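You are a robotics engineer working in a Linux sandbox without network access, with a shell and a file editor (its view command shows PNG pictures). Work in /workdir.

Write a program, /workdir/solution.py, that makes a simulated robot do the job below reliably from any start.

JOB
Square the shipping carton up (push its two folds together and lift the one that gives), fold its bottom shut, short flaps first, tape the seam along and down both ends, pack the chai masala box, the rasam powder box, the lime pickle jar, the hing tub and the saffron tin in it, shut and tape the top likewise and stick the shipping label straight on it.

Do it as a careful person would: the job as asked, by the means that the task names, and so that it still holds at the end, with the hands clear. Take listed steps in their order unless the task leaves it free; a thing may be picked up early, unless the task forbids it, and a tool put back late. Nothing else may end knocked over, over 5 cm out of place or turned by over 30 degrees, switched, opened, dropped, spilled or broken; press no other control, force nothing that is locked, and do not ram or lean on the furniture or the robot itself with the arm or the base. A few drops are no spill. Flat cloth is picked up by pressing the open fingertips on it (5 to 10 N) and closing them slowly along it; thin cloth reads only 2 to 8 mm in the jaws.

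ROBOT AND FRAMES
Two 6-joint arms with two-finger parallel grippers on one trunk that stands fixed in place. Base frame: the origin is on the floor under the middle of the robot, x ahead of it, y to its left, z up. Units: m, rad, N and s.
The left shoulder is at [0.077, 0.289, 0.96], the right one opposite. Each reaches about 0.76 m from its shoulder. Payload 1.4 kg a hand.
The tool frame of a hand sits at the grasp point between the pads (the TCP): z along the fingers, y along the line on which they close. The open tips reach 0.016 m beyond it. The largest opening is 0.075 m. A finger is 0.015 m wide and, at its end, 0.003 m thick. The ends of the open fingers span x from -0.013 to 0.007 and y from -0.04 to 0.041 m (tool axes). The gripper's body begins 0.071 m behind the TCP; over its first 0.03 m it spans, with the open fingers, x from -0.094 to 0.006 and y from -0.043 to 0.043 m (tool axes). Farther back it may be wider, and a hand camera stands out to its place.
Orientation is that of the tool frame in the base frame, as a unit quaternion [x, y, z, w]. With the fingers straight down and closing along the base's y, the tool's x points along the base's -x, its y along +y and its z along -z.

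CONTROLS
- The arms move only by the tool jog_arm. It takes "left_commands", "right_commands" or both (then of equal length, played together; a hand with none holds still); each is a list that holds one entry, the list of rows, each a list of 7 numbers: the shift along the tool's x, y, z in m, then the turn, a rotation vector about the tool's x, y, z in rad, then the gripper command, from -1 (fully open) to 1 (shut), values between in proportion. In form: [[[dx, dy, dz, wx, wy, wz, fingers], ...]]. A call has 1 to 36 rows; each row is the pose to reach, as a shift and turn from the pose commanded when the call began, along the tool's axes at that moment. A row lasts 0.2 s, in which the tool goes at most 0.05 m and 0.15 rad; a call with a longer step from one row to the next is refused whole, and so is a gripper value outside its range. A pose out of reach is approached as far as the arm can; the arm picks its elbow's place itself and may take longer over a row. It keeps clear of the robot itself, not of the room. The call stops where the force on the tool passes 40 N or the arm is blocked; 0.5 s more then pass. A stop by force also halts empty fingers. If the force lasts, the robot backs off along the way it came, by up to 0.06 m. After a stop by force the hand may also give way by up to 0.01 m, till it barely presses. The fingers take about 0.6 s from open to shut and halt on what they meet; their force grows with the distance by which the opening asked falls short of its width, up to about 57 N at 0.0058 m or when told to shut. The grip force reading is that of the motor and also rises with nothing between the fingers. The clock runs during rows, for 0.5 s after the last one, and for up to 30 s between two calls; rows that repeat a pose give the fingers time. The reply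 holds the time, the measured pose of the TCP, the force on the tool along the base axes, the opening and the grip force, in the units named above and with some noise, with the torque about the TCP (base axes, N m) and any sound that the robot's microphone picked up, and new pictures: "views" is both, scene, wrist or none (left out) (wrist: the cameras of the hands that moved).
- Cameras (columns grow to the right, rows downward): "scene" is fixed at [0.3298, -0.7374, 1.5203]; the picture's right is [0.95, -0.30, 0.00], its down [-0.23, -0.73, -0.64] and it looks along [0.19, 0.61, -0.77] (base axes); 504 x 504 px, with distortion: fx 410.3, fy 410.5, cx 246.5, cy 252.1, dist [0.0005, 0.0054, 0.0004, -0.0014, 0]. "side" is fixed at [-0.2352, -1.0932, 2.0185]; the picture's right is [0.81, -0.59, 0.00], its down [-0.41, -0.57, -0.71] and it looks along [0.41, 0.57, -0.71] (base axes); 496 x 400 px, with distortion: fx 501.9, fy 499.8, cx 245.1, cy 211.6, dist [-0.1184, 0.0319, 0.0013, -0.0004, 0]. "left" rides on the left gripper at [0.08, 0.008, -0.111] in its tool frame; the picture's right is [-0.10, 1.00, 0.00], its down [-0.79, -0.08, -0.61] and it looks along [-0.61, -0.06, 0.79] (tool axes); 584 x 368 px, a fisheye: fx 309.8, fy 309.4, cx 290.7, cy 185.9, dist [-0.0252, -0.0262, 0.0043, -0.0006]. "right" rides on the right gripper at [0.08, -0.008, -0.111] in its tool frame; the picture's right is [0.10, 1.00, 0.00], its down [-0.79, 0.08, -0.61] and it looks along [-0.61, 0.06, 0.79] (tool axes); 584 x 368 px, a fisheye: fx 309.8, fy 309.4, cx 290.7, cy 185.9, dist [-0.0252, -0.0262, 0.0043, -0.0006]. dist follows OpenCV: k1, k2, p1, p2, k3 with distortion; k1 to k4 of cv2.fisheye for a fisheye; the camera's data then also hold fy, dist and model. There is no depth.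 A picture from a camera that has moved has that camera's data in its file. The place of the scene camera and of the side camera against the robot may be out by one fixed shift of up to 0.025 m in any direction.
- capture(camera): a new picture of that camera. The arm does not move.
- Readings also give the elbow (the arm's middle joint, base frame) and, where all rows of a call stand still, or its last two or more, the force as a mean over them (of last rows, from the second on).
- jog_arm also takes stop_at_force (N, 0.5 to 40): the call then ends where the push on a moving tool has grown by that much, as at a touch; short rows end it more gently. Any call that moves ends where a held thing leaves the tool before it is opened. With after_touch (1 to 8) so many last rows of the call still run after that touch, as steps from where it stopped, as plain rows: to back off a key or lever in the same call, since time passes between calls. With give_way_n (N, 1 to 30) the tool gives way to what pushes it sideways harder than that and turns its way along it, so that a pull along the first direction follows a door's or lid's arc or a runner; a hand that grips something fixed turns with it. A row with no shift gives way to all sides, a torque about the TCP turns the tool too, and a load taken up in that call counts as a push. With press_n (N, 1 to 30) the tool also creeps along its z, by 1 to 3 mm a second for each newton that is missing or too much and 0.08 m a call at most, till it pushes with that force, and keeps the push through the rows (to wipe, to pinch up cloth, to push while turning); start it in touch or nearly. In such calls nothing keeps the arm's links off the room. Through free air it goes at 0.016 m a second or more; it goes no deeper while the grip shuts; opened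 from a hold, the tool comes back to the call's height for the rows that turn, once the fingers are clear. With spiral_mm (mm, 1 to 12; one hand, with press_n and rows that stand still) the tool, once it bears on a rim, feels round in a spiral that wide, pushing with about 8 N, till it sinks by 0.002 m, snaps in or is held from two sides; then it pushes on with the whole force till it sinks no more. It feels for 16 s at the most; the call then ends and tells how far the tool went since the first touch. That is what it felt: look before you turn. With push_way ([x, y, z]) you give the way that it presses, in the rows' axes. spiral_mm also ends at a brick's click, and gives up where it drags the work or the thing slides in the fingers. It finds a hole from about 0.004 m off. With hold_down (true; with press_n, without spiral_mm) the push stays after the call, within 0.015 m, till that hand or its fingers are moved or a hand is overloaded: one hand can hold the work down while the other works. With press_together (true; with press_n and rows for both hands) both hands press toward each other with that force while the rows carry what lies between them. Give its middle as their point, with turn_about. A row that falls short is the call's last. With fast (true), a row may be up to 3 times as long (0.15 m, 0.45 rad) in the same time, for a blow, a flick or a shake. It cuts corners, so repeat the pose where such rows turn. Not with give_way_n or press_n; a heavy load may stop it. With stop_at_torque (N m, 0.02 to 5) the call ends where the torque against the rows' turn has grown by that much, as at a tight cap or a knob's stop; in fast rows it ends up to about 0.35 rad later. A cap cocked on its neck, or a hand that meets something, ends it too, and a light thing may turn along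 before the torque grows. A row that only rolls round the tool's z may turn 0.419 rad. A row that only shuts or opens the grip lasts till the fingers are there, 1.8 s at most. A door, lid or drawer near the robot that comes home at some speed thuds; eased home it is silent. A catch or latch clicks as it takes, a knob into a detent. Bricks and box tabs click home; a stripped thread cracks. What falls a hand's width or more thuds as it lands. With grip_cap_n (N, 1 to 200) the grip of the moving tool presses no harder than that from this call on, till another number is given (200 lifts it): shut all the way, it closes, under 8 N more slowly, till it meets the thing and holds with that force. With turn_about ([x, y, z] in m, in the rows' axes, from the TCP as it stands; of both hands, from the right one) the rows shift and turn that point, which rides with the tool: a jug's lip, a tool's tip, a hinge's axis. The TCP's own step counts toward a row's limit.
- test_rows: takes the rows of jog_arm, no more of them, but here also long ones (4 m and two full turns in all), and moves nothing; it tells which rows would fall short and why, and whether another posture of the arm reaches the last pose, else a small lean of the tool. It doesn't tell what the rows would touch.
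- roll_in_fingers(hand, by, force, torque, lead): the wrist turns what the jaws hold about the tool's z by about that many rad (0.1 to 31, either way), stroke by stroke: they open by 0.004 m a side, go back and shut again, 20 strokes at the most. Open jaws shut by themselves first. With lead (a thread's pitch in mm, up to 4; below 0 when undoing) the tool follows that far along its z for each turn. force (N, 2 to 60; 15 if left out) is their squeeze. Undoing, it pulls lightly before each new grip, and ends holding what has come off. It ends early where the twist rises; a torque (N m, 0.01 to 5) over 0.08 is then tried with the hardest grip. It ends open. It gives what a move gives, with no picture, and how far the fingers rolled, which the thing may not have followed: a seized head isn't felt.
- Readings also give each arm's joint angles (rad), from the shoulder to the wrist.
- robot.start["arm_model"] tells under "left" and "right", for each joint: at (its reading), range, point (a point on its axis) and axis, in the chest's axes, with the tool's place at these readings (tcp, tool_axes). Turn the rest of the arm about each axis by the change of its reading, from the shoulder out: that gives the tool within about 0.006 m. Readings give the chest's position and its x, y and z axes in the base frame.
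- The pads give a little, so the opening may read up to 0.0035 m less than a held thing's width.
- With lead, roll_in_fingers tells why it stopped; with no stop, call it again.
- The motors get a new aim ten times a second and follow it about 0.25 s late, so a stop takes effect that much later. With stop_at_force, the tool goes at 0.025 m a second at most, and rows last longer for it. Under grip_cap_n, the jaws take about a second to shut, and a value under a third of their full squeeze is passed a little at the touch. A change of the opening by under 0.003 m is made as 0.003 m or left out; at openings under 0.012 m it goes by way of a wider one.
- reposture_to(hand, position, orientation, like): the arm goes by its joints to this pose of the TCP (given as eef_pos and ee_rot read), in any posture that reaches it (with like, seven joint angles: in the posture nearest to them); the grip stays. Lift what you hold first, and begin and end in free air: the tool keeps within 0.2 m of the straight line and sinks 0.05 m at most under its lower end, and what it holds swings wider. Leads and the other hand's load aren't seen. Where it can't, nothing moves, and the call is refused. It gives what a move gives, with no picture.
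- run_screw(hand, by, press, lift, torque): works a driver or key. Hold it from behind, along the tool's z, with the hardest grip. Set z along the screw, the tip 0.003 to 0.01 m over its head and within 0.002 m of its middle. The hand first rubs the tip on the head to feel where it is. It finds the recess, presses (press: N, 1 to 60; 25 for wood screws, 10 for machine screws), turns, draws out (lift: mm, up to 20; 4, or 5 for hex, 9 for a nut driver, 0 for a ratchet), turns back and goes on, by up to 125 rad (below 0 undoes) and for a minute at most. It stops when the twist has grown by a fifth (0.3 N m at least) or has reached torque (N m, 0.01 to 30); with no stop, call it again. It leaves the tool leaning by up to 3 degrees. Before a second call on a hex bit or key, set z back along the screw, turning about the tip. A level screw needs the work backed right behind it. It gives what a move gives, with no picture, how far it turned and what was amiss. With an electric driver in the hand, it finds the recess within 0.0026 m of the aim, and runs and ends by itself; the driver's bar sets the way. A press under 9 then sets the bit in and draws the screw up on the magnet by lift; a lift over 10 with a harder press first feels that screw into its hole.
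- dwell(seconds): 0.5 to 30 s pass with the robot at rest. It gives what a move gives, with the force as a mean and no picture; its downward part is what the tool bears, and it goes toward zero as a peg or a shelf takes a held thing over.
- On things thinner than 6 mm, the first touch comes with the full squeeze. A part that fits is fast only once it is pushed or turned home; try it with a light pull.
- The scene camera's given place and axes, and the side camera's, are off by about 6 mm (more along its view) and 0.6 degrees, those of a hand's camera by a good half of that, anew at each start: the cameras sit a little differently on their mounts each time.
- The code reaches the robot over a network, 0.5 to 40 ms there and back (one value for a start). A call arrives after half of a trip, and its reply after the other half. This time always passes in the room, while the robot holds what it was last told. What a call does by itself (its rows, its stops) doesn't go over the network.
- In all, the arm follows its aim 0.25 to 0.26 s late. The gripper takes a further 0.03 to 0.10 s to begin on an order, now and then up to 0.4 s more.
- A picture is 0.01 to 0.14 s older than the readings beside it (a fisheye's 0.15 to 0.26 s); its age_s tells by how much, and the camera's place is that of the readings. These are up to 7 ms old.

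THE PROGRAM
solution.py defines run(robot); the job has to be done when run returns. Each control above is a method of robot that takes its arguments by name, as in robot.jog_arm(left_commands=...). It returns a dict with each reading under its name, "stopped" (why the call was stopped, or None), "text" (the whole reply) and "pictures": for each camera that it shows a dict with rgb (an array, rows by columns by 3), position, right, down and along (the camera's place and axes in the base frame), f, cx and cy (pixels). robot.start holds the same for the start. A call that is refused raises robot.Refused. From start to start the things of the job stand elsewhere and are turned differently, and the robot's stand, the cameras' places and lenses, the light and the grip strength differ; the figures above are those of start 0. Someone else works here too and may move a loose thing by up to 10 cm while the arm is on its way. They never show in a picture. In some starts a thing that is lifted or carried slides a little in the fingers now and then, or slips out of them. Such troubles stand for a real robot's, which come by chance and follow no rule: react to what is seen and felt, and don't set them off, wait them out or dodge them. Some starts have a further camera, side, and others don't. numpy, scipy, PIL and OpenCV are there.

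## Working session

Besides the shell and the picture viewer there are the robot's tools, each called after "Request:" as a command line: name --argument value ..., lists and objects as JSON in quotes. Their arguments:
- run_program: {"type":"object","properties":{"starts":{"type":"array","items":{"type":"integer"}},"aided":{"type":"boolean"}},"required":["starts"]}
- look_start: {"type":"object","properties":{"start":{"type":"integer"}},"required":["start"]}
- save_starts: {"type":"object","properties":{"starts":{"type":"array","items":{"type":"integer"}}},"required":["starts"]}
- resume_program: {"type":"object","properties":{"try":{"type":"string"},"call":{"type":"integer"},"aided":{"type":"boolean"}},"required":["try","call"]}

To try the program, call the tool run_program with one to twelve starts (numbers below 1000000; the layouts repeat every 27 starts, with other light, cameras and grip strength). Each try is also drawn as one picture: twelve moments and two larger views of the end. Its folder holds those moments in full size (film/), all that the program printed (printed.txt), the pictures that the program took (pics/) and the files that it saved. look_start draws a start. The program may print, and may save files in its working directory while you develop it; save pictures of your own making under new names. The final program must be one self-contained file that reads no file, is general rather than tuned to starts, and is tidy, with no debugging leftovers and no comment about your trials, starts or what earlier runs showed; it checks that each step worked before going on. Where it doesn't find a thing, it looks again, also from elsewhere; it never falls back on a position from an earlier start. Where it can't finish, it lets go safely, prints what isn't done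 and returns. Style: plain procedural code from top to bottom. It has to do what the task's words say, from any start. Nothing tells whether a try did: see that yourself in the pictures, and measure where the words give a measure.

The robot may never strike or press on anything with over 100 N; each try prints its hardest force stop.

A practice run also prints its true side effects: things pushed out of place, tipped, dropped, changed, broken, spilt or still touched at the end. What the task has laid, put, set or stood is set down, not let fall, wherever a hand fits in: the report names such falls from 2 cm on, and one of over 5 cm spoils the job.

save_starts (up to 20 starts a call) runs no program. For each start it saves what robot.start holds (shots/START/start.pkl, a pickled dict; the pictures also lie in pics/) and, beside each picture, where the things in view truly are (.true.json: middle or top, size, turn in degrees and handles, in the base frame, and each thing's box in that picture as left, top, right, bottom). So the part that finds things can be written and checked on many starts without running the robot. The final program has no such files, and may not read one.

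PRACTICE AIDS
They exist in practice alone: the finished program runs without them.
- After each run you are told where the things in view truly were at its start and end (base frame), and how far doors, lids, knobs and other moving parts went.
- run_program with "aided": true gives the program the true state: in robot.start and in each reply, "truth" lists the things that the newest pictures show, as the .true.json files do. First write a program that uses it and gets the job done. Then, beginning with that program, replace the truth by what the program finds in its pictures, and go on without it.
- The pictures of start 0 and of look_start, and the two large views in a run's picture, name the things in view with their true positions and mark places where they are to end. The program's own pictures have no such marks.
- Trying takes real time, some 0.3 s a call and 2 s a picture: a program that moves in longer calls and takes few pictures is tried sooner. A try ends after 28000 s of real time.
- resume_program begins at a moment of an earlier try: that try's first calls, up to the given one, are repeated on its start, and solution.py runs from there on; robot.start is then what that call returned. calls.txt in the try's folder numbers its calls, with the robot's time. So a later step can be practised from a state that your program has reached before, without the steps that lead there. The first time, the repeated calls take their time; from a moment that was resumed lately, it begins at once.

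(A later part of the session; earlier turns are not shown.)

```bash
cd /workdir && cat src/seal.py
```

```text
from fold import *


# The tape sticks only near the seam; these shifts across it are tried in turn.
SEARCH = V(0, 0.011, -0.011, 0.022, -0.022)
# How far the roller goes down the end walls, and the places along the seam at which the tape is looked for.
LEG, TRACK = 0.04, np.r_[-0.158, -0.146, -0.134, np.linspace(-0.11, 0.11, 19), 0.134, 0.146, 0.158]


def roller_pose(box, u, z, pitch, along=0.0, down=0.0, v=0.0):
    """The right hand's pose with the gun's roller over the seam, nose down by some degrees, and its push."""
    A = rot(Z, box[1])
    R = A @ rot(X, deg(pitch)) @ np.column_stack([-Y, Z, -X])
    return spot(box, v, u, z) + R @ (G.grasp[0] - ROLLER), R @ G.grasp[1], 1.0, A @ V(0, along, -down)


def roller_at(box):
    """Where the roller is by the arm's readings: across, along and above the carton."""
    return (fingertip('right') - box[0]) @ rot(Z, box[1])


def rips(ways, **kw):
    """Moves the hands slowly; returns whether tape was heard to come off the roll."""
    G.heard = ''
    go(ways, **{'step': 0.008, 'turn': 0.08, **kw})
    return 'rip' in G.heard


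def tack():
    """Tapes the right half of the seam while the left hand holds the long flaps down."""
    box = (G.box.c, G.box.psi)
    for v in SEARCH:
        def at(u, z, *push):
            return roller_pose(box, u, z, 85, *push, v=v)
        travel({'right': at(-0.1, 0.05)}, pace=0.08)
        settle('right')
        G.spy.gun('tack')  # dev
        stuck = rips({'right': [at(-0.1, 0.016), at(-0.1, 0.014, 0, 5), at(-0.1, 0.014, 0, 10), at(-0.1, 0.014, 0, 10), at(-0.085, 0.014, 2, 10)]})
        G.spy.gun('tack pressed')  # dev
        stuck = stuck and rips({'right': [at(-0.01, 0.014, 2, 10)]})
        u = -0.01 if stuck else -0.085
        go({'right': [at(u, 0.014, 0, 4), at(u, 0.02), at(u - 0.01, 0.06), at(-0.1, 0.09), at(-0.17, 0.06)]}, step=0.02)
        if stuck:
            go({'left': [hold_pose(box, 0.002, 5), hold_pose(box, 0.004), hold_pose(box, 0.06)]}, step=0.015)
            see_box('left', free=('far', 'near'))
            if min(G.box.flaps['far'], G.box.flaps['near']) < 70:
                raise Trouble('the tape did not hold the flaps')
            set_box(far=90, near=90)
            return True
    raise Trouble('the tape would not stick')


def end_pose(box, v=0.0, gap=0.0, push=0.0, up=0.0):
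    """The left hand's shut fingertips on the left end wall."""
    A = rot(Z, box[1])
    return (*tip(spot(box, v, LONG / 2 + 0.005 + gap, up - 0.032), A @ lean(-90, 45, -90)), 1.0, -A @ Y * push)


def gun_clamp(box, off, gap=0.0, push=0.0, up=0.0):
    """The shut carton between the left fingertips and the gun's roller, which are off its middle so as to turn it."""
    return {'left': end_pose(box, off, gap, push, up), 'right': roller_pose(box, -0.134 - gap, up - 0.04, 85, push, v=-off)}


def finger_clamp(box, off, gap=0.0, push=0.0, up=0.0):
    """The open carton between both hands' fingertips."""
    return {h: clamp_pose(h, spot(box, SIDE[h] * off, 0, up - 0.045), box[1], 85, gap, push) for h in HANDS}


def taping_turn(x):
    """The carton's turn at which the gun reaches both its ends, by how far out it stands."""
    return deg(46 + 200 * (x - 0.43))


def slide_box(clamp, turn=lambda x: 0.0):
    """Slides the carton to the work place and turns it."""
    for attempt in range(4):
        c, psi, goal = G.box.c, G.box.psi, turn(G.work[0])
        if np.abs(c[:2] - G.work).max() < 0.015 + 0.008 * attempt * (2 - G.box.legs) and abs(psi - turn(c[0])) < deg(4 + attempt):
            return
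        off = -0.008 * np.sign(goal - psi) * (abs(goal - psi) > deg(8))

        def at(k, *a):
            return clamp((c + (V(*G.work, c[2]) - c) * k, psi + (goal - psi) * k), off, *a)
        travel(at(0, 0.03), grip=1.0, pace=0.08)
        together([at(0), at(0, 0, 2), at(0, 0, 3.5)], step=0.008)
        together([at(k, 0, 3.5) for k in (0.2, 0.4, 0.6, 0.8, 1, 1)], step=0.012, turn=0.07)
        make_good(at(1, 0, 3.5))
        together([at(1), at(1, 0.025), at(1, 0.03, 0, 0.05)], step=0.015)
        set_box(c=G.work, psi=goal)
        see_box(*(h for h in HANDS if not G.load[h]))


def brace_pose(box, gap=0.0, down=0.0, along=0.0):
    """The left hand astride the far edge, with one pad on the top."""
    R = rot(Z, box[1]) @ lean(-135, 42, -90)
    return spot(box, 0.058, 0.02, 0.002 + gap) - R @ V(0, -0.0375, 0.016), R, -1.0, rot(Z, box[1]) @ V(0, along, -down)


def roll_wall(box, s, start, end, pitch, guess):
    """Rolls over the left (1) or right (-1) end wall, farther to the side each time till the tape sticks. Returns where across it did, or None."""
    for side in guess + SEARCH:
        def at(u, z, push, trim=np.zeros(3)):
            return {'right': roller_pose(box, s * u, z + trim[2], pitch, -s * push, v=side + trim[0]), 'left': brace_pose(box, 0, 18, s * push * 0.35)}
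        together([at(0.143, start, 0)], step=0.012)
        settle('right', tol=0.004)
        G.heard, trim = '', np.zeros(3)
        together([at(0.134, start, push) for push in (1, 3.5, 6)], step=0.006)
        for z in (start, end):
            together([at(0.134, z, 8, trim)] * 2, step=0.006)
            G.spy.gun('leg')  # dev
            off = V(side, 0, z) - roller_at(box) * (1, 0, 1)
            if np.abs(off).max() > 0.004:
                trim = np.clip(trim + off, -0.012, 0.012)
                together([at(0.134, z, 8, trim)] * 2, step=0.004)
                G.spy.gun('leg trimmed')  # dev
        firm = s * roller_at(box)[1] > 0.105
        together([at(0.134, end, 4, trim), at(0.136, end, 0), at(0.144, end, 0)], step=0.008)
        if not firm:
            break
        if 'rip' in G.heard:
            return side
    return None


def roll_top(box, side):
    """Takes the tape over the right edge, along the seam and over the left edge; returns whether it came off the roll all the way."""
    def at(*a, trim=0.0):
        return roller_pose(box, *a, v=side + trim)
    go({'right': [at(-0.142, 0.033, 76)]}, step=0.012)
    settle('right', tol=0.004)
    go({'right': [at(-0.098, 0.033, 75), at(-0.094, 0.014, 74), at(-0.094, 0.014, 74, 0, 5), at(-0.094, 0.014, 74, 0, 9)]}, step=0.008)
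    trim = 0.0
    for u, pitch in ((-0.03, 68), (0.04, 57), (0.116, 42)):
        G.spy.gun('top')  # dev
        trim = np.clip(trim + 0.7 * (side - roller_at(box)[0]), -0.012, 0.012)
        if roller_at(box)[2] < 0.002 or not rips({'right': [at(u, 0.014, pitch, 1, 9, trim=trim)]}):
            return False
    go({'right': [at(0.116, 0.014, 42, 0, 4, trim=trim), at(0.118, 0.022, 40), at(0.147, 0.022, 40)]}, step=0.008)
    return True


def strip():
    """One strip of tape up the right end, along the seam and down the left end, while the left hand holds the carton. Returns whether it is down."""
    box = (G.box.c, G.box.psi)

    def at(*a):
        return roller_pose(box, *a)
    travel({'left': brace_pose(box, 0.03)}, grip=-1.0)
    settle('left')
    G.point['left'] = V(0, -0.0375, 0.016)
    go({'left': [brace_pose(box, 0.002)] + [brace_pose(box, 0, down) for down in (6, 12, 18, 18)]}, step=0.01)
    travel({'right': at(-0.155, -LEG, 84)}, pace=0.08)
    side = roll_wall(box, -1, -LEG, -0.012, 84, 0.0)
    laid = side is not None and roll_top(box, 1.3 * side) and roll_wall(box, 1, -0.012, -LEG, 40, 1.3 * side) is not None
    u = roller_at(box)[1]
    u, pitch = u + 0.012 * np.sign(u), np.interp(u, (-0.14, 0.14), (80, 48))
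    go({'right': [(*aim('right'), 1.0, 0 * Z), at(u, max(-0.03, roller_at(box)[2] + 0.01), pitch), at(u, 0.09, max(70, pitch))]}, step=0.015)
    go({'left': [brace_pose(box, 0, 12), brace_pose(box, 0, 6), brace_pose(box), brace_pose(box, 0.04)]}, step=0.02)
    unload('left')
    travel({'left': LOOKOUT['left']})
    go({'right': [at(min(u, 0), 0.07, 70), at(-0.17, 0.06, 70)]}, step=0.025)
    see_box('left')
    log('   laid', laid, ''.join(' +-'[k] for k in tape_seen(np.arange(-0.19, 0.191, 0.01))), ''.join(' +-'[k] for k in tape_seen(TRACK)))  # dev
    return laid and (tape_seen(TRACK) < 0).sum() < 2


def seal():
    """Tapes the seam that is on top; for that the carton is turned so that the gun reaches both ends."""
    def work():
        fetch_gun()
        if not tacked:
            tacked.append(tack())
        if not any(laid):
            slide_box(gun_clamp, taping_turn)
            laid.append(strip())
        if any(laid) and G.box.legs:
            slide_box(gun_clamp)
        lay_gun(G.rack)
    tacked, laid = [], []
    for _ in range(3):
        with_gun(work)
        if any(laid):
            return
    raise Trouble('the tape is not down all along')


def clamp_pose(h, p, psi, turn, gap=0.0, squeeze=0.0):
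    """Shut fingertips on an end wall, on an axis through p that the carton can swing round; the hand is turned about that axis."""
    A, s = rot(Z, psi), SIDE[h]
    R = A @ rot(Y, deg(turn - (60 if h == 'left' else 75))) @ lean(-90 * s, *((55 - turn / 8, 0) if h == 'left' else (45, 180)))
    return (*tip(p + A @ Y * s * (0.128 + gap), R), 1.0, -s * squeeze * A @ Y)


def flip():
    """Turns the carton over: held near its open end, it swings round as it is lifted, and is set down on its taped bottom."""
    def at(p, psi, *a):
        return {h: clamp_pose(h, p, psi, *a) for h in HANDS}

    def over(dx, z, *a):
        return at(V(G.work[0] + dx, G.work[1], TABLE + z), 0.0, *a)
    box = see_box(*HANDS)
    for across, high in ((-0.012, 0.089), (-0.01, 0.096), (-0.016, 0.092)):
        p = V(*spot(box, across, 0, 0)[:2], TABLE + high)
        travel(at(p, box[1], 0, 0.026), grip=1.0)
        settle(*HANDS)
        together([at(p, box[1], 0, 0, squeeze) for squeeze in (0, 2, 5, 10, 10)], step=0.008)
        log('   clamp', *(((fingertip(h) - p) * 1000).round() for h in HANDS))  # dev
        together([over(-0.012, 0.14, 0, 0, 10)] + [over(-0.012, 0.175, turn, 0, 10) for turn in (0, 0, 0, 0, 0, 0, 45, 45, 85, 85, 85)], step=0.008)
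        together([over(-0.012, 0.135, 85, 0, 10), over(0.008, 0.118, 85, 0, 10), over(0.02, 0.097, 85, 0, 10)], step=0.008)
        together([over(0.02, 0.097, 85, 0, 5), over(0.02, 0.097, 85), over(0.02, 0.11, 85, 0.03)], step=0.008)
        set_box(c=G.work, psi=0.0, skew=0.0, legs=False, **dict.fromkeys(SIDES, 0))
        box = see_box(*HANDS)
        log('   legs', tape_seen(V(-0.215, -0.205, -0.195, 0.195, 0.205, 0.215)))  # dev
        if G.box.sure > 0.9 and tape_seen(V(-0.215, -0.205, -0.195, 0.195, 0.205, 0.215)).sum() > 0:
            return slide_box(finger_clamp)
    raise Trouble('the carton did not come to stand on its bottom')
```

```bash
cd /workdir && cat src/geo.py src/motion.py src/space.py
```

```text
import math
import numpy as np
import cv2
from scipy.spatial.transform import Rotation as Rot

np.set_printoptions(precision=4, suppress=True, linewidth=160)
X, Y, Z = np.eye(3)
deg = math.radians


def V(*a):
    return np.array(a, float)


def unit(v):
    v = np.asarray(v, float)
    return v / np.linalg.norm(v)


def turned(v):
    return cv2.Rodrigues(np.asarray(v, float))[0]


def rot(axis, angle):
    return turned(unit(axis) * angle)


def rotvec(R):
    return Rot.from_matrix(R).as_rotvec()


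def frame(z, y=None, x=None):
    z = unit(z)
    if y is None:
        y = np.cross(z, x)
    y = unit(y - z * (z @ y))
    return np.column_stack([np.cross(y, z), y, z])


DOWN = frame(-Z, Y)
LIM = np.array([[-2.583, 3.019], [-1.535, 2.059], [0.035, 3.054], [-1.535, 1.535], [0.035, 3.106], [-2.059, 2.059]])


def ik(hand, p, R):
    s = 1.0 if hand == 'right' else -1.0
    w = p + R @ V(-0.044, 0, -0.1663) - V(0.06, -0.3 * s, 0.96)
    a = math.atan2(w[1], w[0])
    L = rot(Z, -a) @ R
    yaw = math.asin(max(-1, min(1, L[1, 2])))
    pitch = math.atan2(-L[2, 2], L[0, 2])
    if pitch < -math.pi / 2:
        pitch += 2 * math.pi
    M = (rot(Y, pitch) @ rot(Z, yaw)).T @ L
    roll = math.atan2(M[2, 1], M[1, 1])
    r = math.hypot(w[0], w[1]) - 0.02 - 0.074 * math.cos(pitch)
    h = w[2] + 0.074 * math.sin(pitch)
    l1, l2, d = 0.264, 0.25224, math.hypot(r, h)
    c = (d * d - l1 * l1 - l2 * l2) / (2 * l1 * l2)
    e = math.acos(max(-1, min(1, c)))
    q2 = math.atan2(r, h) - math.atan2(l2 * math.sin(e), l1 + l2 * math.cos(e))
    q3 = e + 0.24017
    q4 = pitch - q2 - (q3 - math.pi / 2)
    q = V(s * a, q2, q3, q4, math.pi / 2 - s * yaw, s * roll)
    margin = min((q - LIM[:, 0]).min(), (LIM[:, 1] - q).min(), e if c < 1 else (l1 + l2 - d) * 10)
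    return q, margin


def fk(hand, q, jac=False):
    s = 1.0 if hand == 'right' else -1.0
    p, R = V(0.06, -0.3 * s, 0.96), np.eye(3)
    pts, axes = [], []
    for off, ax, a in ((V(0, 0, 0), s * Z, q[0]), (V(0.02, 0, 0), Y, q[1]), (V(0, 0, 0.264), Y, q[2] - math.pi / 2),
                       (V(0.245, 0, 0.06), Y, q[3]), (V(0.074, 0, 0), -s * Z, q[4] - math.pi / 2), (V(0, 0, 0), s * X, q[5])):
        p = p + R @ off
        pts.append(p)
        axes.append(R @ ax)
        R = R @ rot(ax, a)
    p, R = p + R @ V(0.1663, 0, -0.044), R @ np.column_stack([-Z, Y, X])
    if jac:
        return p, R, np.hstack([np.cross(axes, p - np.array(pts)), axes]).T, pts
    return p, R




def cam_of(pic):
    """Camera record: place, axes (columns right, down, along) and lens."""
    A = np.column_stack([pic['right'], pic['down'], pic['along']]).astype(float)
    u, _, vt = np.linalg.svd(A)
    return dict(p=np.array(pic['position'], float), R=u @ vt, f=V(pic['f'], pic.get('fy', pic['f'])), c=V(pic['cx'], pic['cy']),
                k=np.array(pic.get('dist', [0] * 5), float), fish=pic.get('model') == 'fisheye', rgb=pic.get('rgb'))


def project(cam, P):
    Q = (np.asarray(P, float) - cam['p']) @ cam['R']
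    k = cam['k']
    if cam['fish']:
        r = np.hypot(Q[..., 0], Q[..., 1]) + 1e-12
        t = np.arctan2(r, Q[..., 2])
        u = np.minimum(t, 1.45) ** 2
        xy = Q[..., :2] * (t * (1 + u * (k[0] + u * (k[1] + u * (k[2] + u * k[3])))) / r)[..., None]
    else:
        w = np.maximum(Q[..., 2], 1e-3)
        x, y = Q[..., 0] / w, Q[..., 1] / w
        u = np.minimum(x * x + y * y, 1.5)
        g = 1 + u * (k[0] + u * (k[1] + u * k[4]))
        xy = np.stack([x * g + 2 * k[2] * x * y + k[3] * (u + 2 * x * x), y * g + k[2] * (u + 2 * y * y) + 2 * k[3] * x * y], -1)
    return xy * cam['f'] + cam['c']


def rays(cam, px):
    xy = (np.asarray(px, float) - cam['c']) / cam['f']
    k = cam['k']
    if cam['fish']:
        r = np.hypot(xy[..., 0], xy[..., 1]) + 1e-12
        t = r.copy()
        for _ in range(8):
            u = np.minimum(t, 1.45) ** 2
            t = r / (1 + u * (k[0] + u * (k[1] + u * (k[2] + u * k[3]))))
        d = np.concatenate([xy * (np.sin(t) / r)[..., None], np.cos(t)[..., None]], -1)
    else:
        x, y = xy[..., 0], xy[..., 1]
        for _ in range(8):
            u = x * x + y * y
            g = 1 + u * (k[0] + u * (k[1] + u * k[4]))
            x, y = (xy[..., 0] - 2 * k[2] * x * y - k[3] * (u + 2 * x * x)) / g, (xy[..., 1] - k[2] * (u + 2 * y * y) - 2 * k[3] * x * y) / g
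        d = np.stack([x, y, np.ones_like(x)], -1)
        d /= np.linalg.norm(d, axis=-1, keepdims=True)
    return d @ cam['R'].T


def on_plane(cam, px, z):
    d = rays(cam, px)
    return cam['p'] + d * ((z - cam['p'][2]) / d[..., 2])[..., None]
from geo import *
import re
from types import SimpleNamespace

HANDS = ('left', 'right')
SIDE = {'left': 1.0, 'right': -1.0}
SLACK = V(0.0063, 0.004, 0.009, 0.014, 0.015, 0.017)
SLACK_BY_LOAD = V(0, 0.019, 0.006, 0.009, 0.018, 0)
STIFF = V(80, 80, 80, 10, 10, 10)
BACKLASH = V(0.003, 0.0015, 0.0005, 0.0015, 0.003, 0.004)
# One arm's unknowns: joint offsets (6), sag (4), shift and turn of its root (6), shift and turn of its camera (6).
ARM_MEAN = np.r_[np.zeros(6), 0.008, 0.0, 0.012, 0.012, np.zeros(12)]
ARM_SPREAD = np.r_[0.012, 0.015, 0.02, 0.04, 0.04, 0.03, 0.008, 0.015, 0.01, 0.01, [0.008] * 3, [0.01] * 3, [0.003] * 3, [0.007] * 3]


G = SimpleNamespace()


class Trouble(Exception):
    """A step that could not be done."""


class Slipped(Trouble):
    """What a hand carried has left it."""


def log(*a):  # dev
    G.__dict__.get('say', print)(*a)  # dev


def begin(robot):
    G.robot, G.r, G.heard, G.adrift = robot, robot.start, '', set(HANDS)
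    G.cmd, G.q, G.way, G.bias, G.grip, G.arm, G.load, G.mount, G.push, G.point, G.held, G.empty = ({} for _ in range(12))
    G.fixed, G.cast, G.level, G.blocks, G.at = ({} for _ in range(5))
    G.box, G.carried, G.home, G.needed = SimpleNamespace(flaps={}), None, None, np.zeros((0, 4))
    for h in HANDS:
        G.arm[h], G.load[h], G.grip[h], G.way[h] = ARM_MEAN.copy(), None, -1.0, np.zeros(6)
        G.point[h], G.held[h] = Z * 0.016, np.zeros((0, 4))
        cam, (p, R) = cam_of(G.r['pictures'][h]), read_pose(h)
        G.mount[h] = (R.T @ (cam['p'] - p), R.T @ cam['R'])
        resync(h)


def read_pose(h):
    return np.array(G.r[h + '_eef_pos'], float), Rot.from_quat(G.r[h + '_ee_rot']).as_matrix()


def weight(h, q):
    """Rough torques of the arm's own weight on its joints."""
    p, R, J, _ = fk(h, q, True)
    F = -Z * 11.8
    t = J.T @ np.r_[F, np.cross(R @ V(-0.04, 0, -0.12), F)]
    upper, fore = 0.264 * math.sin(q[1]), 0.176 * math.sin(q[1] + q[2] - 0.24)
    return V(0, (t[1] + 19.1 * upper + 12.8 * fore) / 8, (t[2] + 12.8 * fore) / 4, t[3], t[4], 0)


def unseen(h, q, way, arm):
    """What the joints truly stand beyond their readings: offsets, sag and backlash."""
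    return arm[:6] + np.r_[0, arm[6:10], 0] * weight(h, q) - BACKLASH * way


def root(h):
    return V(0.06, 0.3 if h == 'left' else -0.3, 0.96)


def place_of(h, q, arm=None):
    arm = G.arm[h] if arm is None else arm
    p, R = fk(h, q)
    B = turned(arm[13:16])
    return root(h) + B @ (p - root(h)) + arm[10:13], B @ R


def solve(h, p, R):
    B = turned(G.arm[h][13:16])
    return ik(h, root(h) + B.T @ (p - G.arm[h][10:13] - root(h)), B.T @ R)


def reach(h, p, R):
    """Joints for a pose; where the elbow or the wrist would be at its end, the hand leans outward about its working point."""
    point, axis = p + R @ G.point[h], rot(Z, deg(heading(h, p))) @ Y
    for tilt in range(21):
        B = rot(axis, -deg(tilt)) @ R
        q = solve(h, point - B @ G.point[h], B)[0]
        if q[2] > 0.5 and q[3] < LIM[3, 1] - 0.1:
            break
    G.eased = tilt  # dev
    if tilt > 8 and 'say' in vars(G) and time.time() - vars(G).get('told', 0) > 0.5: G.told = time.time(); log('   !! eased', h, tilt, p.round(3))  # dev
    return q


def joints(h):
    q = ik(h, *read_pose(h))[0]
    return q + unseen(h, q, G.way[h], G.arm[h])


def pose(h):
    return place_of(h, joints(h))


def aim(h):
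    return place_of(h, G.q[h])


def resync(h):
    G.cmd[h], G.q[h], G.way[h], G.bias[h], G.push[h] = read_pose(h), joints(h), np.zeros(6), np.zeros(6), np.zeros(3)


def unload(h):
    G.load[h], G.point[h], G.held[h] = None, Z * 0.016, np.zeros((0, 4))


def anchor(h):
    """Rows count from the robot's commanded pose; this makes it the one on record. Where that is refused, it is done later."""
    p, R = G.cmd[h]
    try:
        G.r = G.robot.reposture_to(hand=h, position=p.tolist(), orientation=Rot.from_matrix(R).as_quat().tolist(), like=G.r[h + '_joint angles'])
        G.adrift.discard(h)
    except G.robot.Refused:
        G.adrift.add(h)


def eye(h, p, R, arm=None):
    """Place and axes of a hand's camera when the tool stands at p, R."""
    arm = G.arm[h] if arm is None else arm
    return p + R @ (G.mount[h][0] + arm[16:19]), R @ turned(arm[19:22]) @ G.mount[h][1]


def view(name):
    """The newest picture of a camera, with its calibrated place."""
    cam = cam_of(G.r['pictures'][name])
    if name in HANDS:
        cam['p'], cam['R'] = eye(name, *pose(name))
        cam['q'], cam['way'] = ik(name, *read_pose(name))[0], G.way[name]
    elif name in G.fixed:
        cam['p'], cam['R'] = G.fixed[name]
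    cam['name'] = name
    return cam


def lead(h, q, way, push):
    """How far the joints' aims must lead to overcome friction, to bear the load and to push with the fingertips."""
    p, R, J, _ = fk(h, q, True)
    wrench = np.r_[push, np.cross(R @ G.point[h], push)]
    if G.load[h]:
        F = Z * G.load[h][0] * 9.81
        wrench += np.r_[F, np.cross(R @ G.load[h][1], F)]
    torque, own = J.T @ wrench, weight(h, q)
    borne = np.abs(own - torque / V(1, 8, 4, 1, 1, 1))
    return torque / STIFF + (SLACK + SLACK_BY_LOAD * borne) * way - V(0, 0.001, 0.001, 0.002, 0, 0) - V(0, 0.003, 0, 0, 0.01, 0) * own


def between(a, b, t):
    return a[0] + (b[0] - a[0]) * t, a[1] @ turned(rotvec(a[1].T @ b[1]) * t)


def span(a, b, step, turn):
    return max(1, math.ceil(np.linalg.norm(b[0] - a[0]) / step - 1e-6), math.ceil(np.linalg.norm(rotvec(a[1].T @ b[1])) / turn - 1e-6))


def go(ways, step=0.035, turn=0.12, **kw):
    """ways: {hand: [(p, R[, grip[, push]]), ...]}; the hands pass their way points together."""
    last = {h: (*aim(h), G.grip[h], G.push[h]) for h in ways}
    track = {h: [] for h in ways}
    for i in range(max(len(w) for w in ways.values())):
        nxt = {}
        for h, w in ways.items():
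            e = w[min(i, len(w) - 1)]
            nxt[h] = (*e, *last[h][len(e):])
        n = max(span(last[h], nxt[h], step, turn) for h in ways)
        for h in ways:
            for k in range(1, n + 1):
                q = reach(h, *between(last[h], nxt[h], k / n))
                track[h].append((q, nxt[h][2], last[h][3] + (nxt[h][3] - last[h][3]) * k / n))
        last = nxt
    return drive(track, **kw)


def drive(track, again=2, **kw):
    """Plays tracks of (joints, grip[, push]), with the aims led by the joints' friction and the sag under load.

    A hard touch stops the robot although the force does not last; the rest of the track is then played again."""
    track = {h: [(*e, G.push[h])[:3] for e in entries] for h, entries in track.items()}
    for h in G.adrift & set(track):
        anchor(h)
    steps, index, prev = [], [], dict(G.cmd)
    way, q0 = dict(G.way), dict(G.q)
    for i in range(len(next(iter(track.values())))):
        now = {}
        for h in track:
            q, g, F = track[h][i]
            way[h] = np.clip(way[h] + (q - q0[h]) / 0.004, -1, 1)
            G.bias[h] = G.bias[h] * np.exp(-np.abs(q - q0[h]) / 0.12 - np.abs(q - q0[h]).max() / 0.5)
            q0[h] = q
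            qc = q - unseen(h, q, way[h], G.arm[h]) + G.bias[h] + lead(h, q, way[h], F)
            qc = np.clip(qc, LIM[:, 0] + V(0.01, 0.01, 0.26, 0.01, 0.03, 0.01), LIM[:, 1] - V(0.01, 0.01, 0.01, 0.01, 0.03, 0.01))
            now[h] = (fk(h, qc), g, q, way[h], F)
        n = max(span(prev[h], now[h][0], 0.048, 0.145) for h in track)
        steps += [{h: (between(prev[h], now[h][0], k / n), *now[h][1:]) for h in track} for k in range(1, n + 1)]
        index += [i] * n
        prev = {h: now[h][0] for h in track}
    for i in range(0, len(steps), 36):
        part, args = steps[i:i + 36], {}
        for h in track:
            p0, R0 = G.cmd[h]
            args[h + '_commands'] = [[[*map(float, R0.T @ (s[h][0][0] - p0)), *map(float, rotvec(R0.T @ s[h][0][1])), float(s[h][1])] for s in part]]
        G.r = G.robot.jog_arm(**args, **kw)
        G.heard += G.r['text']
        ended = re.search(r'(?:stopped in|out of reach[^:]*:) row (\d+)', G.r['text'])
        row = min(len(part), int(ended[1])) - 1 if ended else len(part) - 1
        for h in track:
            G.cmd[h], G.grip[h], G.q[h], G.way[h], G.push[h] = part[row][h]
        if G.r['stopped']:
            why, holding = G.r['text'], {h: [(G.q[h], G.grip[h], G.push[h])] * 2 for h in HANDS if h not in track and G.push[h].any()}
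            for h in HANDS:
                resync(h)
            if holding:
                drive(holding, 0)
            for h in re.findall(r'(left|right) hand\): the held thing left', why):
                if G.load[h]:
                    unload(h)
                    raise Slipped(f'something slipped out of the {h} hand')
            return again > 0 and 'passed its limit' in why and drive({h: track[h][index[i + row]:] + track[h][-1:] for h in track}, again - 1, **kw)
        if ended:
            for h in re.findall(r'(left|right) hand out of reach', G.r['text']):
                resync(h)
                G.adrift.add(h)
            return False
    return True


def together(steps, **kw):
    """Both hands go through steps of {hand: way point}."""
    return go({h: [s[h] for s in steps] for h in HANDS}, **kw)


def settle(*hands, tries=2, tol=0.002):
    """Nudges the joints until the readings agree with the aims."""
    for _ in range(tries):
        track = {}
        for h in hands:
            e = G.q[h] - joints(h)
            a, b = aim(h), pose(h)
            if np.linalg.norm(a[0] - b[0]) < tol and np.abs(e).max() < 0.012:
                continue
            big = np.abs(e) > V(0.0015, 0.0015, 0.002, 0.003, 0.004, 0.008)
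            same = big & (np.sign(e) == np.sign(G.way[h]))
            G.bias[h] = np.clip(G.bias[h] + np.where(same, e, 0.5 * e * big), -0.05, 0.05)
            G.way[h] = np.where(big & ~same, np.sign(e), G.way[h])
            track[h] = [(G.q[h], G.grip[h])] * 2
        if not track:
            break
        drive(track)


def fingers(h, g, **kw):
    return drive({h: [(G.q[h], g)] * 2}, **kw)


def fingertip(h):
    p, R = pose(h)
    return p + R @ G.point[h]


def lag(h):
    return pose(h)[0] - aim(h)[0]


def dwell(t):
    G.r = G.robot.dwell(seconds=t)


def lean(heading, tilt, roll=0.0):
    """Tool axes: fingers tilted from straight down toward a heading, then rolled (degrees)."""
    return rot(Z, deg(heading)) @ rot(Y, -deg(tilt)) @ DOWN @ rot(Z, deg(roll))


def heading(h, p):
    return math.degrees(math.atan2(p[1] - (0.3 if h == 'left' else -0.3), p[0] - 0.06))


def tip(p, R, *g):
    return (np.asarray(p, float) - R[:, 2] * 0.016, R, *g)


def swing(goals, grip=None, rate=0.11, hold=0, **kw):
    """Goes by the joints to {hand: (p, R)}."""
    end = {h: reach(h, *g[:2]) for h, g in goals.items()}
    n = 1 + int(max(np.abs(end[h] - G.q[h]).max() for h in end) / rate)
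    return drive({h: [(G.q[h] + (end[h] - G.q[h]) * min(1, i / n), G.grip[h] if grip is None else grip) for i in range(1, n + hold + 1)] for h in end}, **kw)
from motion import *

TABLE = 0.74
# Balls (x, y, z, radius in the tool's frame) that make up a finger, and the rest of the hand.
FINGER = np.array([(.003, .001, .012, .004), (-.009, .001, .012, .004), (.002, .003, -.008, .005), (-.018, .003, -.008, .005),
                   (0, .007, -.032, .008), (-.017, .007, -.032, .008), (-.034, .007, -.032, .008),
                   (-.004, .011, -.058, .011), (-.028, .011, -.058, .011), (-.052, .011, -.058, .011), (-.08, .011, -.07, .012)])
PALM = np.array([(x, y, -.09, .02) for x in (-.014, -.044, -.074) for y in (-.026, 0, .026)] +
                [(-.044, 0, -.125, .034), (-.044, 0, -.166, .04), (.02, 0, -.14, .01), (.052, 0, -.128, .01), (.085, 0, -.116, .019)])


def balls(h, q, width=None):
    """Centres and radii of balls that cover an arm and what it holds; the first 22 are the fingers."""
    width = 0.0375 * (1 - G.grip[h]) if width is None else width
    p, R, J, at = fk(h, q, True)
    finger = FINGER + V(0, width / 2, 0, 0)
    hand = np.vstack([finger, finger * V(1, -1, 1, 1), PALM, G.held[h]])
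    up = J[3:, 4] * (1 if h == 'left' else -1)
    arm = [(*(at[4] + up * .05), .035), (*at[3], .042), (*at[2], .052)]
    arm += [(*(at[2] + (at[3] - at[2]) * t), .042) for t in (.2, .4, .6, .8)]
    arm = np.array(arm)
    P = np.vstack([p + hand[:, :3] @ R.T, arm[:, :3]])
    return root(h) + (P - root(h)) @ turned(G.arm[h][13:16]).T + G.arm[h][10:13], np.r_[hand[:, 3], arm[:, 3]]


def whole(h, q, width=None):
    """The same with the upper arm and the arm's foot, as the other arm meets it."""
    P, r = balls(h, q, width)
    at = fk(h, q, True)[3]
    more = [at[1] + (at[2] - at[1]) * t for t in (0, .25, .5, .75)] + [root(h) - Z * .05]
    return np.vstack([P, more]), np.r_[r, [.055] * 5]


def block(centre, yaw, size):
    return np.asarray(centre, float), rot(Z, yaw), np.asarray(size, float) / 2


def gaps(P, r, blocks):
    """Each ball's distance from the nearest block."""
    best = np.full(len(P), 1.0)
    for c, A, half in blocks:
        d = np.abs((P - c) @ A) - half
        best = np.minimum(best, np.linalg.norm(np.maximum(d, 0), axis=1) + np.minimum(d.max(1), 0))
    return best - r


def other(h):
    return HANDS[1 - HANDS.index(h)]


def room(h, q, skip=(), width=None, mate=None):
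    """An arm's distance from the things that are known, and from the other arm's balls."""
    P, r = balls(h, q, width)
    gap = gaps(P, r, [b for name, b in G.blocks.items() if name not in skip]).min()
    if mate is not None:
        gap = min(gap, (np.linalg.norm(P[:, None] - mate[0], axis=2) - r[:, None] - mate[1]).min())
    return gap


def merit(h, poses, touch=(), skip=(), width=None):
    """Above zero if some poses are all in reach and clear, up to 0.025 with ease. The fingers may touch some things; others are skipped."""
    solved = [solve(h, *e[:2]) for e in poses]
    ease = min(0.025, (min(m for q, m in solved) - 0.06) * 0.08)
    for q, _ in solved if ease > 0 else ():
        P, r = balls(h, q, width)
        gap = gaps(P, r, [b for name, b in G.blocks.items() if name not in skip and name not in touch])
        ease = min(ease, gap.min(), gaps(P[22:], r[22:], [G.blocks[name] for name in touch if name in G.blocks]).min())
    return ease


def strides(way, pace):
    out = []
    for a, b in zip(way, way[1:]):
        n = 1 + int(np.abs(b - a).max() / pace)
        out += [a + (b - a) * i / n for i in range(1, n + 1)]
    return out


def route(h, goal, width, mate):
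    """Joint way points to a goal that keep clear of everything; the roomiest that was found."""
    start = G.q[h]
    ends = [(q, room(h, q, (), width, mate)) for q in (start, goal)]

    def lack(way, worst):
        most = 0.0
        steps = strides(way, 0.07)
        for q in steps[1::3] + steps[::3] + steps[2::3]:
            need = min(0.03, *(gap - 0.003 + 0.04 * np.abs(q - e).max() for e, gap in ends))
            most = max(most, need - room(h, q, (), width, mate))
            if most >= worst:
                break
        return most

    best = (lack([start, goal], 9), [start, goal])
    rng = np.random.default_rng(0)
    for i in range(250):
        if best[0] <= 0:
            break
        spread, vias = 0.03 + i * 0.001, []
        for t in ((0.5,), (0.0, 1.0), (0.2, 0.8))[i % 3]:
            p, R = place_of(h, start + (goal - start) * t)
            d = rng.normal(0, spread, 3) * V(0.6, 0.6, 0.7)
            p = p + V(d[0], d[1], abs(d[2]) + spread / 2) - R[:, 2] * spread * rng.random()
            vias += [q for q, m in (solve(h, p, between((p, R), (p, lean(heading(h, p), 45)), k)[1]) for k in (0, 0.15, 0.3, 0.6)) if m > 0.3][:1]
        way = [start, *vias, goal]
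        best = min(best, (lack(way, best[0]), way), key=lambda e: e[0])
    if best[0] > 0: log('   !! route', h, round(best[0], 3), [round(e[1], 3) for e in ends])  # dev
    return best[1]


def travel(goals, grip=None, pace=0.11, hold=1, **kw):
    """Takes the hands by their joints to {hand: (p, R)}, round what is in the way."""
    end = {h: reach(h, *g[:2]) for h, g in goals.items()}
    grips = {h: G.grip[h] if grip is None else grip for h in end}
    width = {h: 0.0375 * (1 - min(grips[h], G.grip[h])) for h in end}
    if len(end) == 2:
        ways = {h: strides(route(h, end[h], width[h], None), pace) for h in end}
        n = max(map(len, ways.values()))
        ways = {h: [w[min(i, len(w) - 1)] for i in range(n + hold)] for h, w in ways.items()}
        apart = [room('left', a, G.blocks, width['left'], whole('right', b, width['right'])) for a, b in zip(ways['left'], ways['right'])]
        if min(apart) > min(0.04, apart[0] - 0.005, apart[-1] - 0.005):
            return drive({h: [(q, grips[h]) for q in ways[h]] for h in end}, 0, **kw)
    for h in sorted(end, key=lambda h: -room(h, end[h], G.blocks, width[h], whole(other(h), G.q[other(h)]))):
        way = strides(route(h, end[h], width[h], whole(other(h), G.q[other(h)])), pace)
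        if not drive({h: [(q, grips[h]) for q in way + way[-1:] * hold]}, 0, **kw):
            return False
    return True
```

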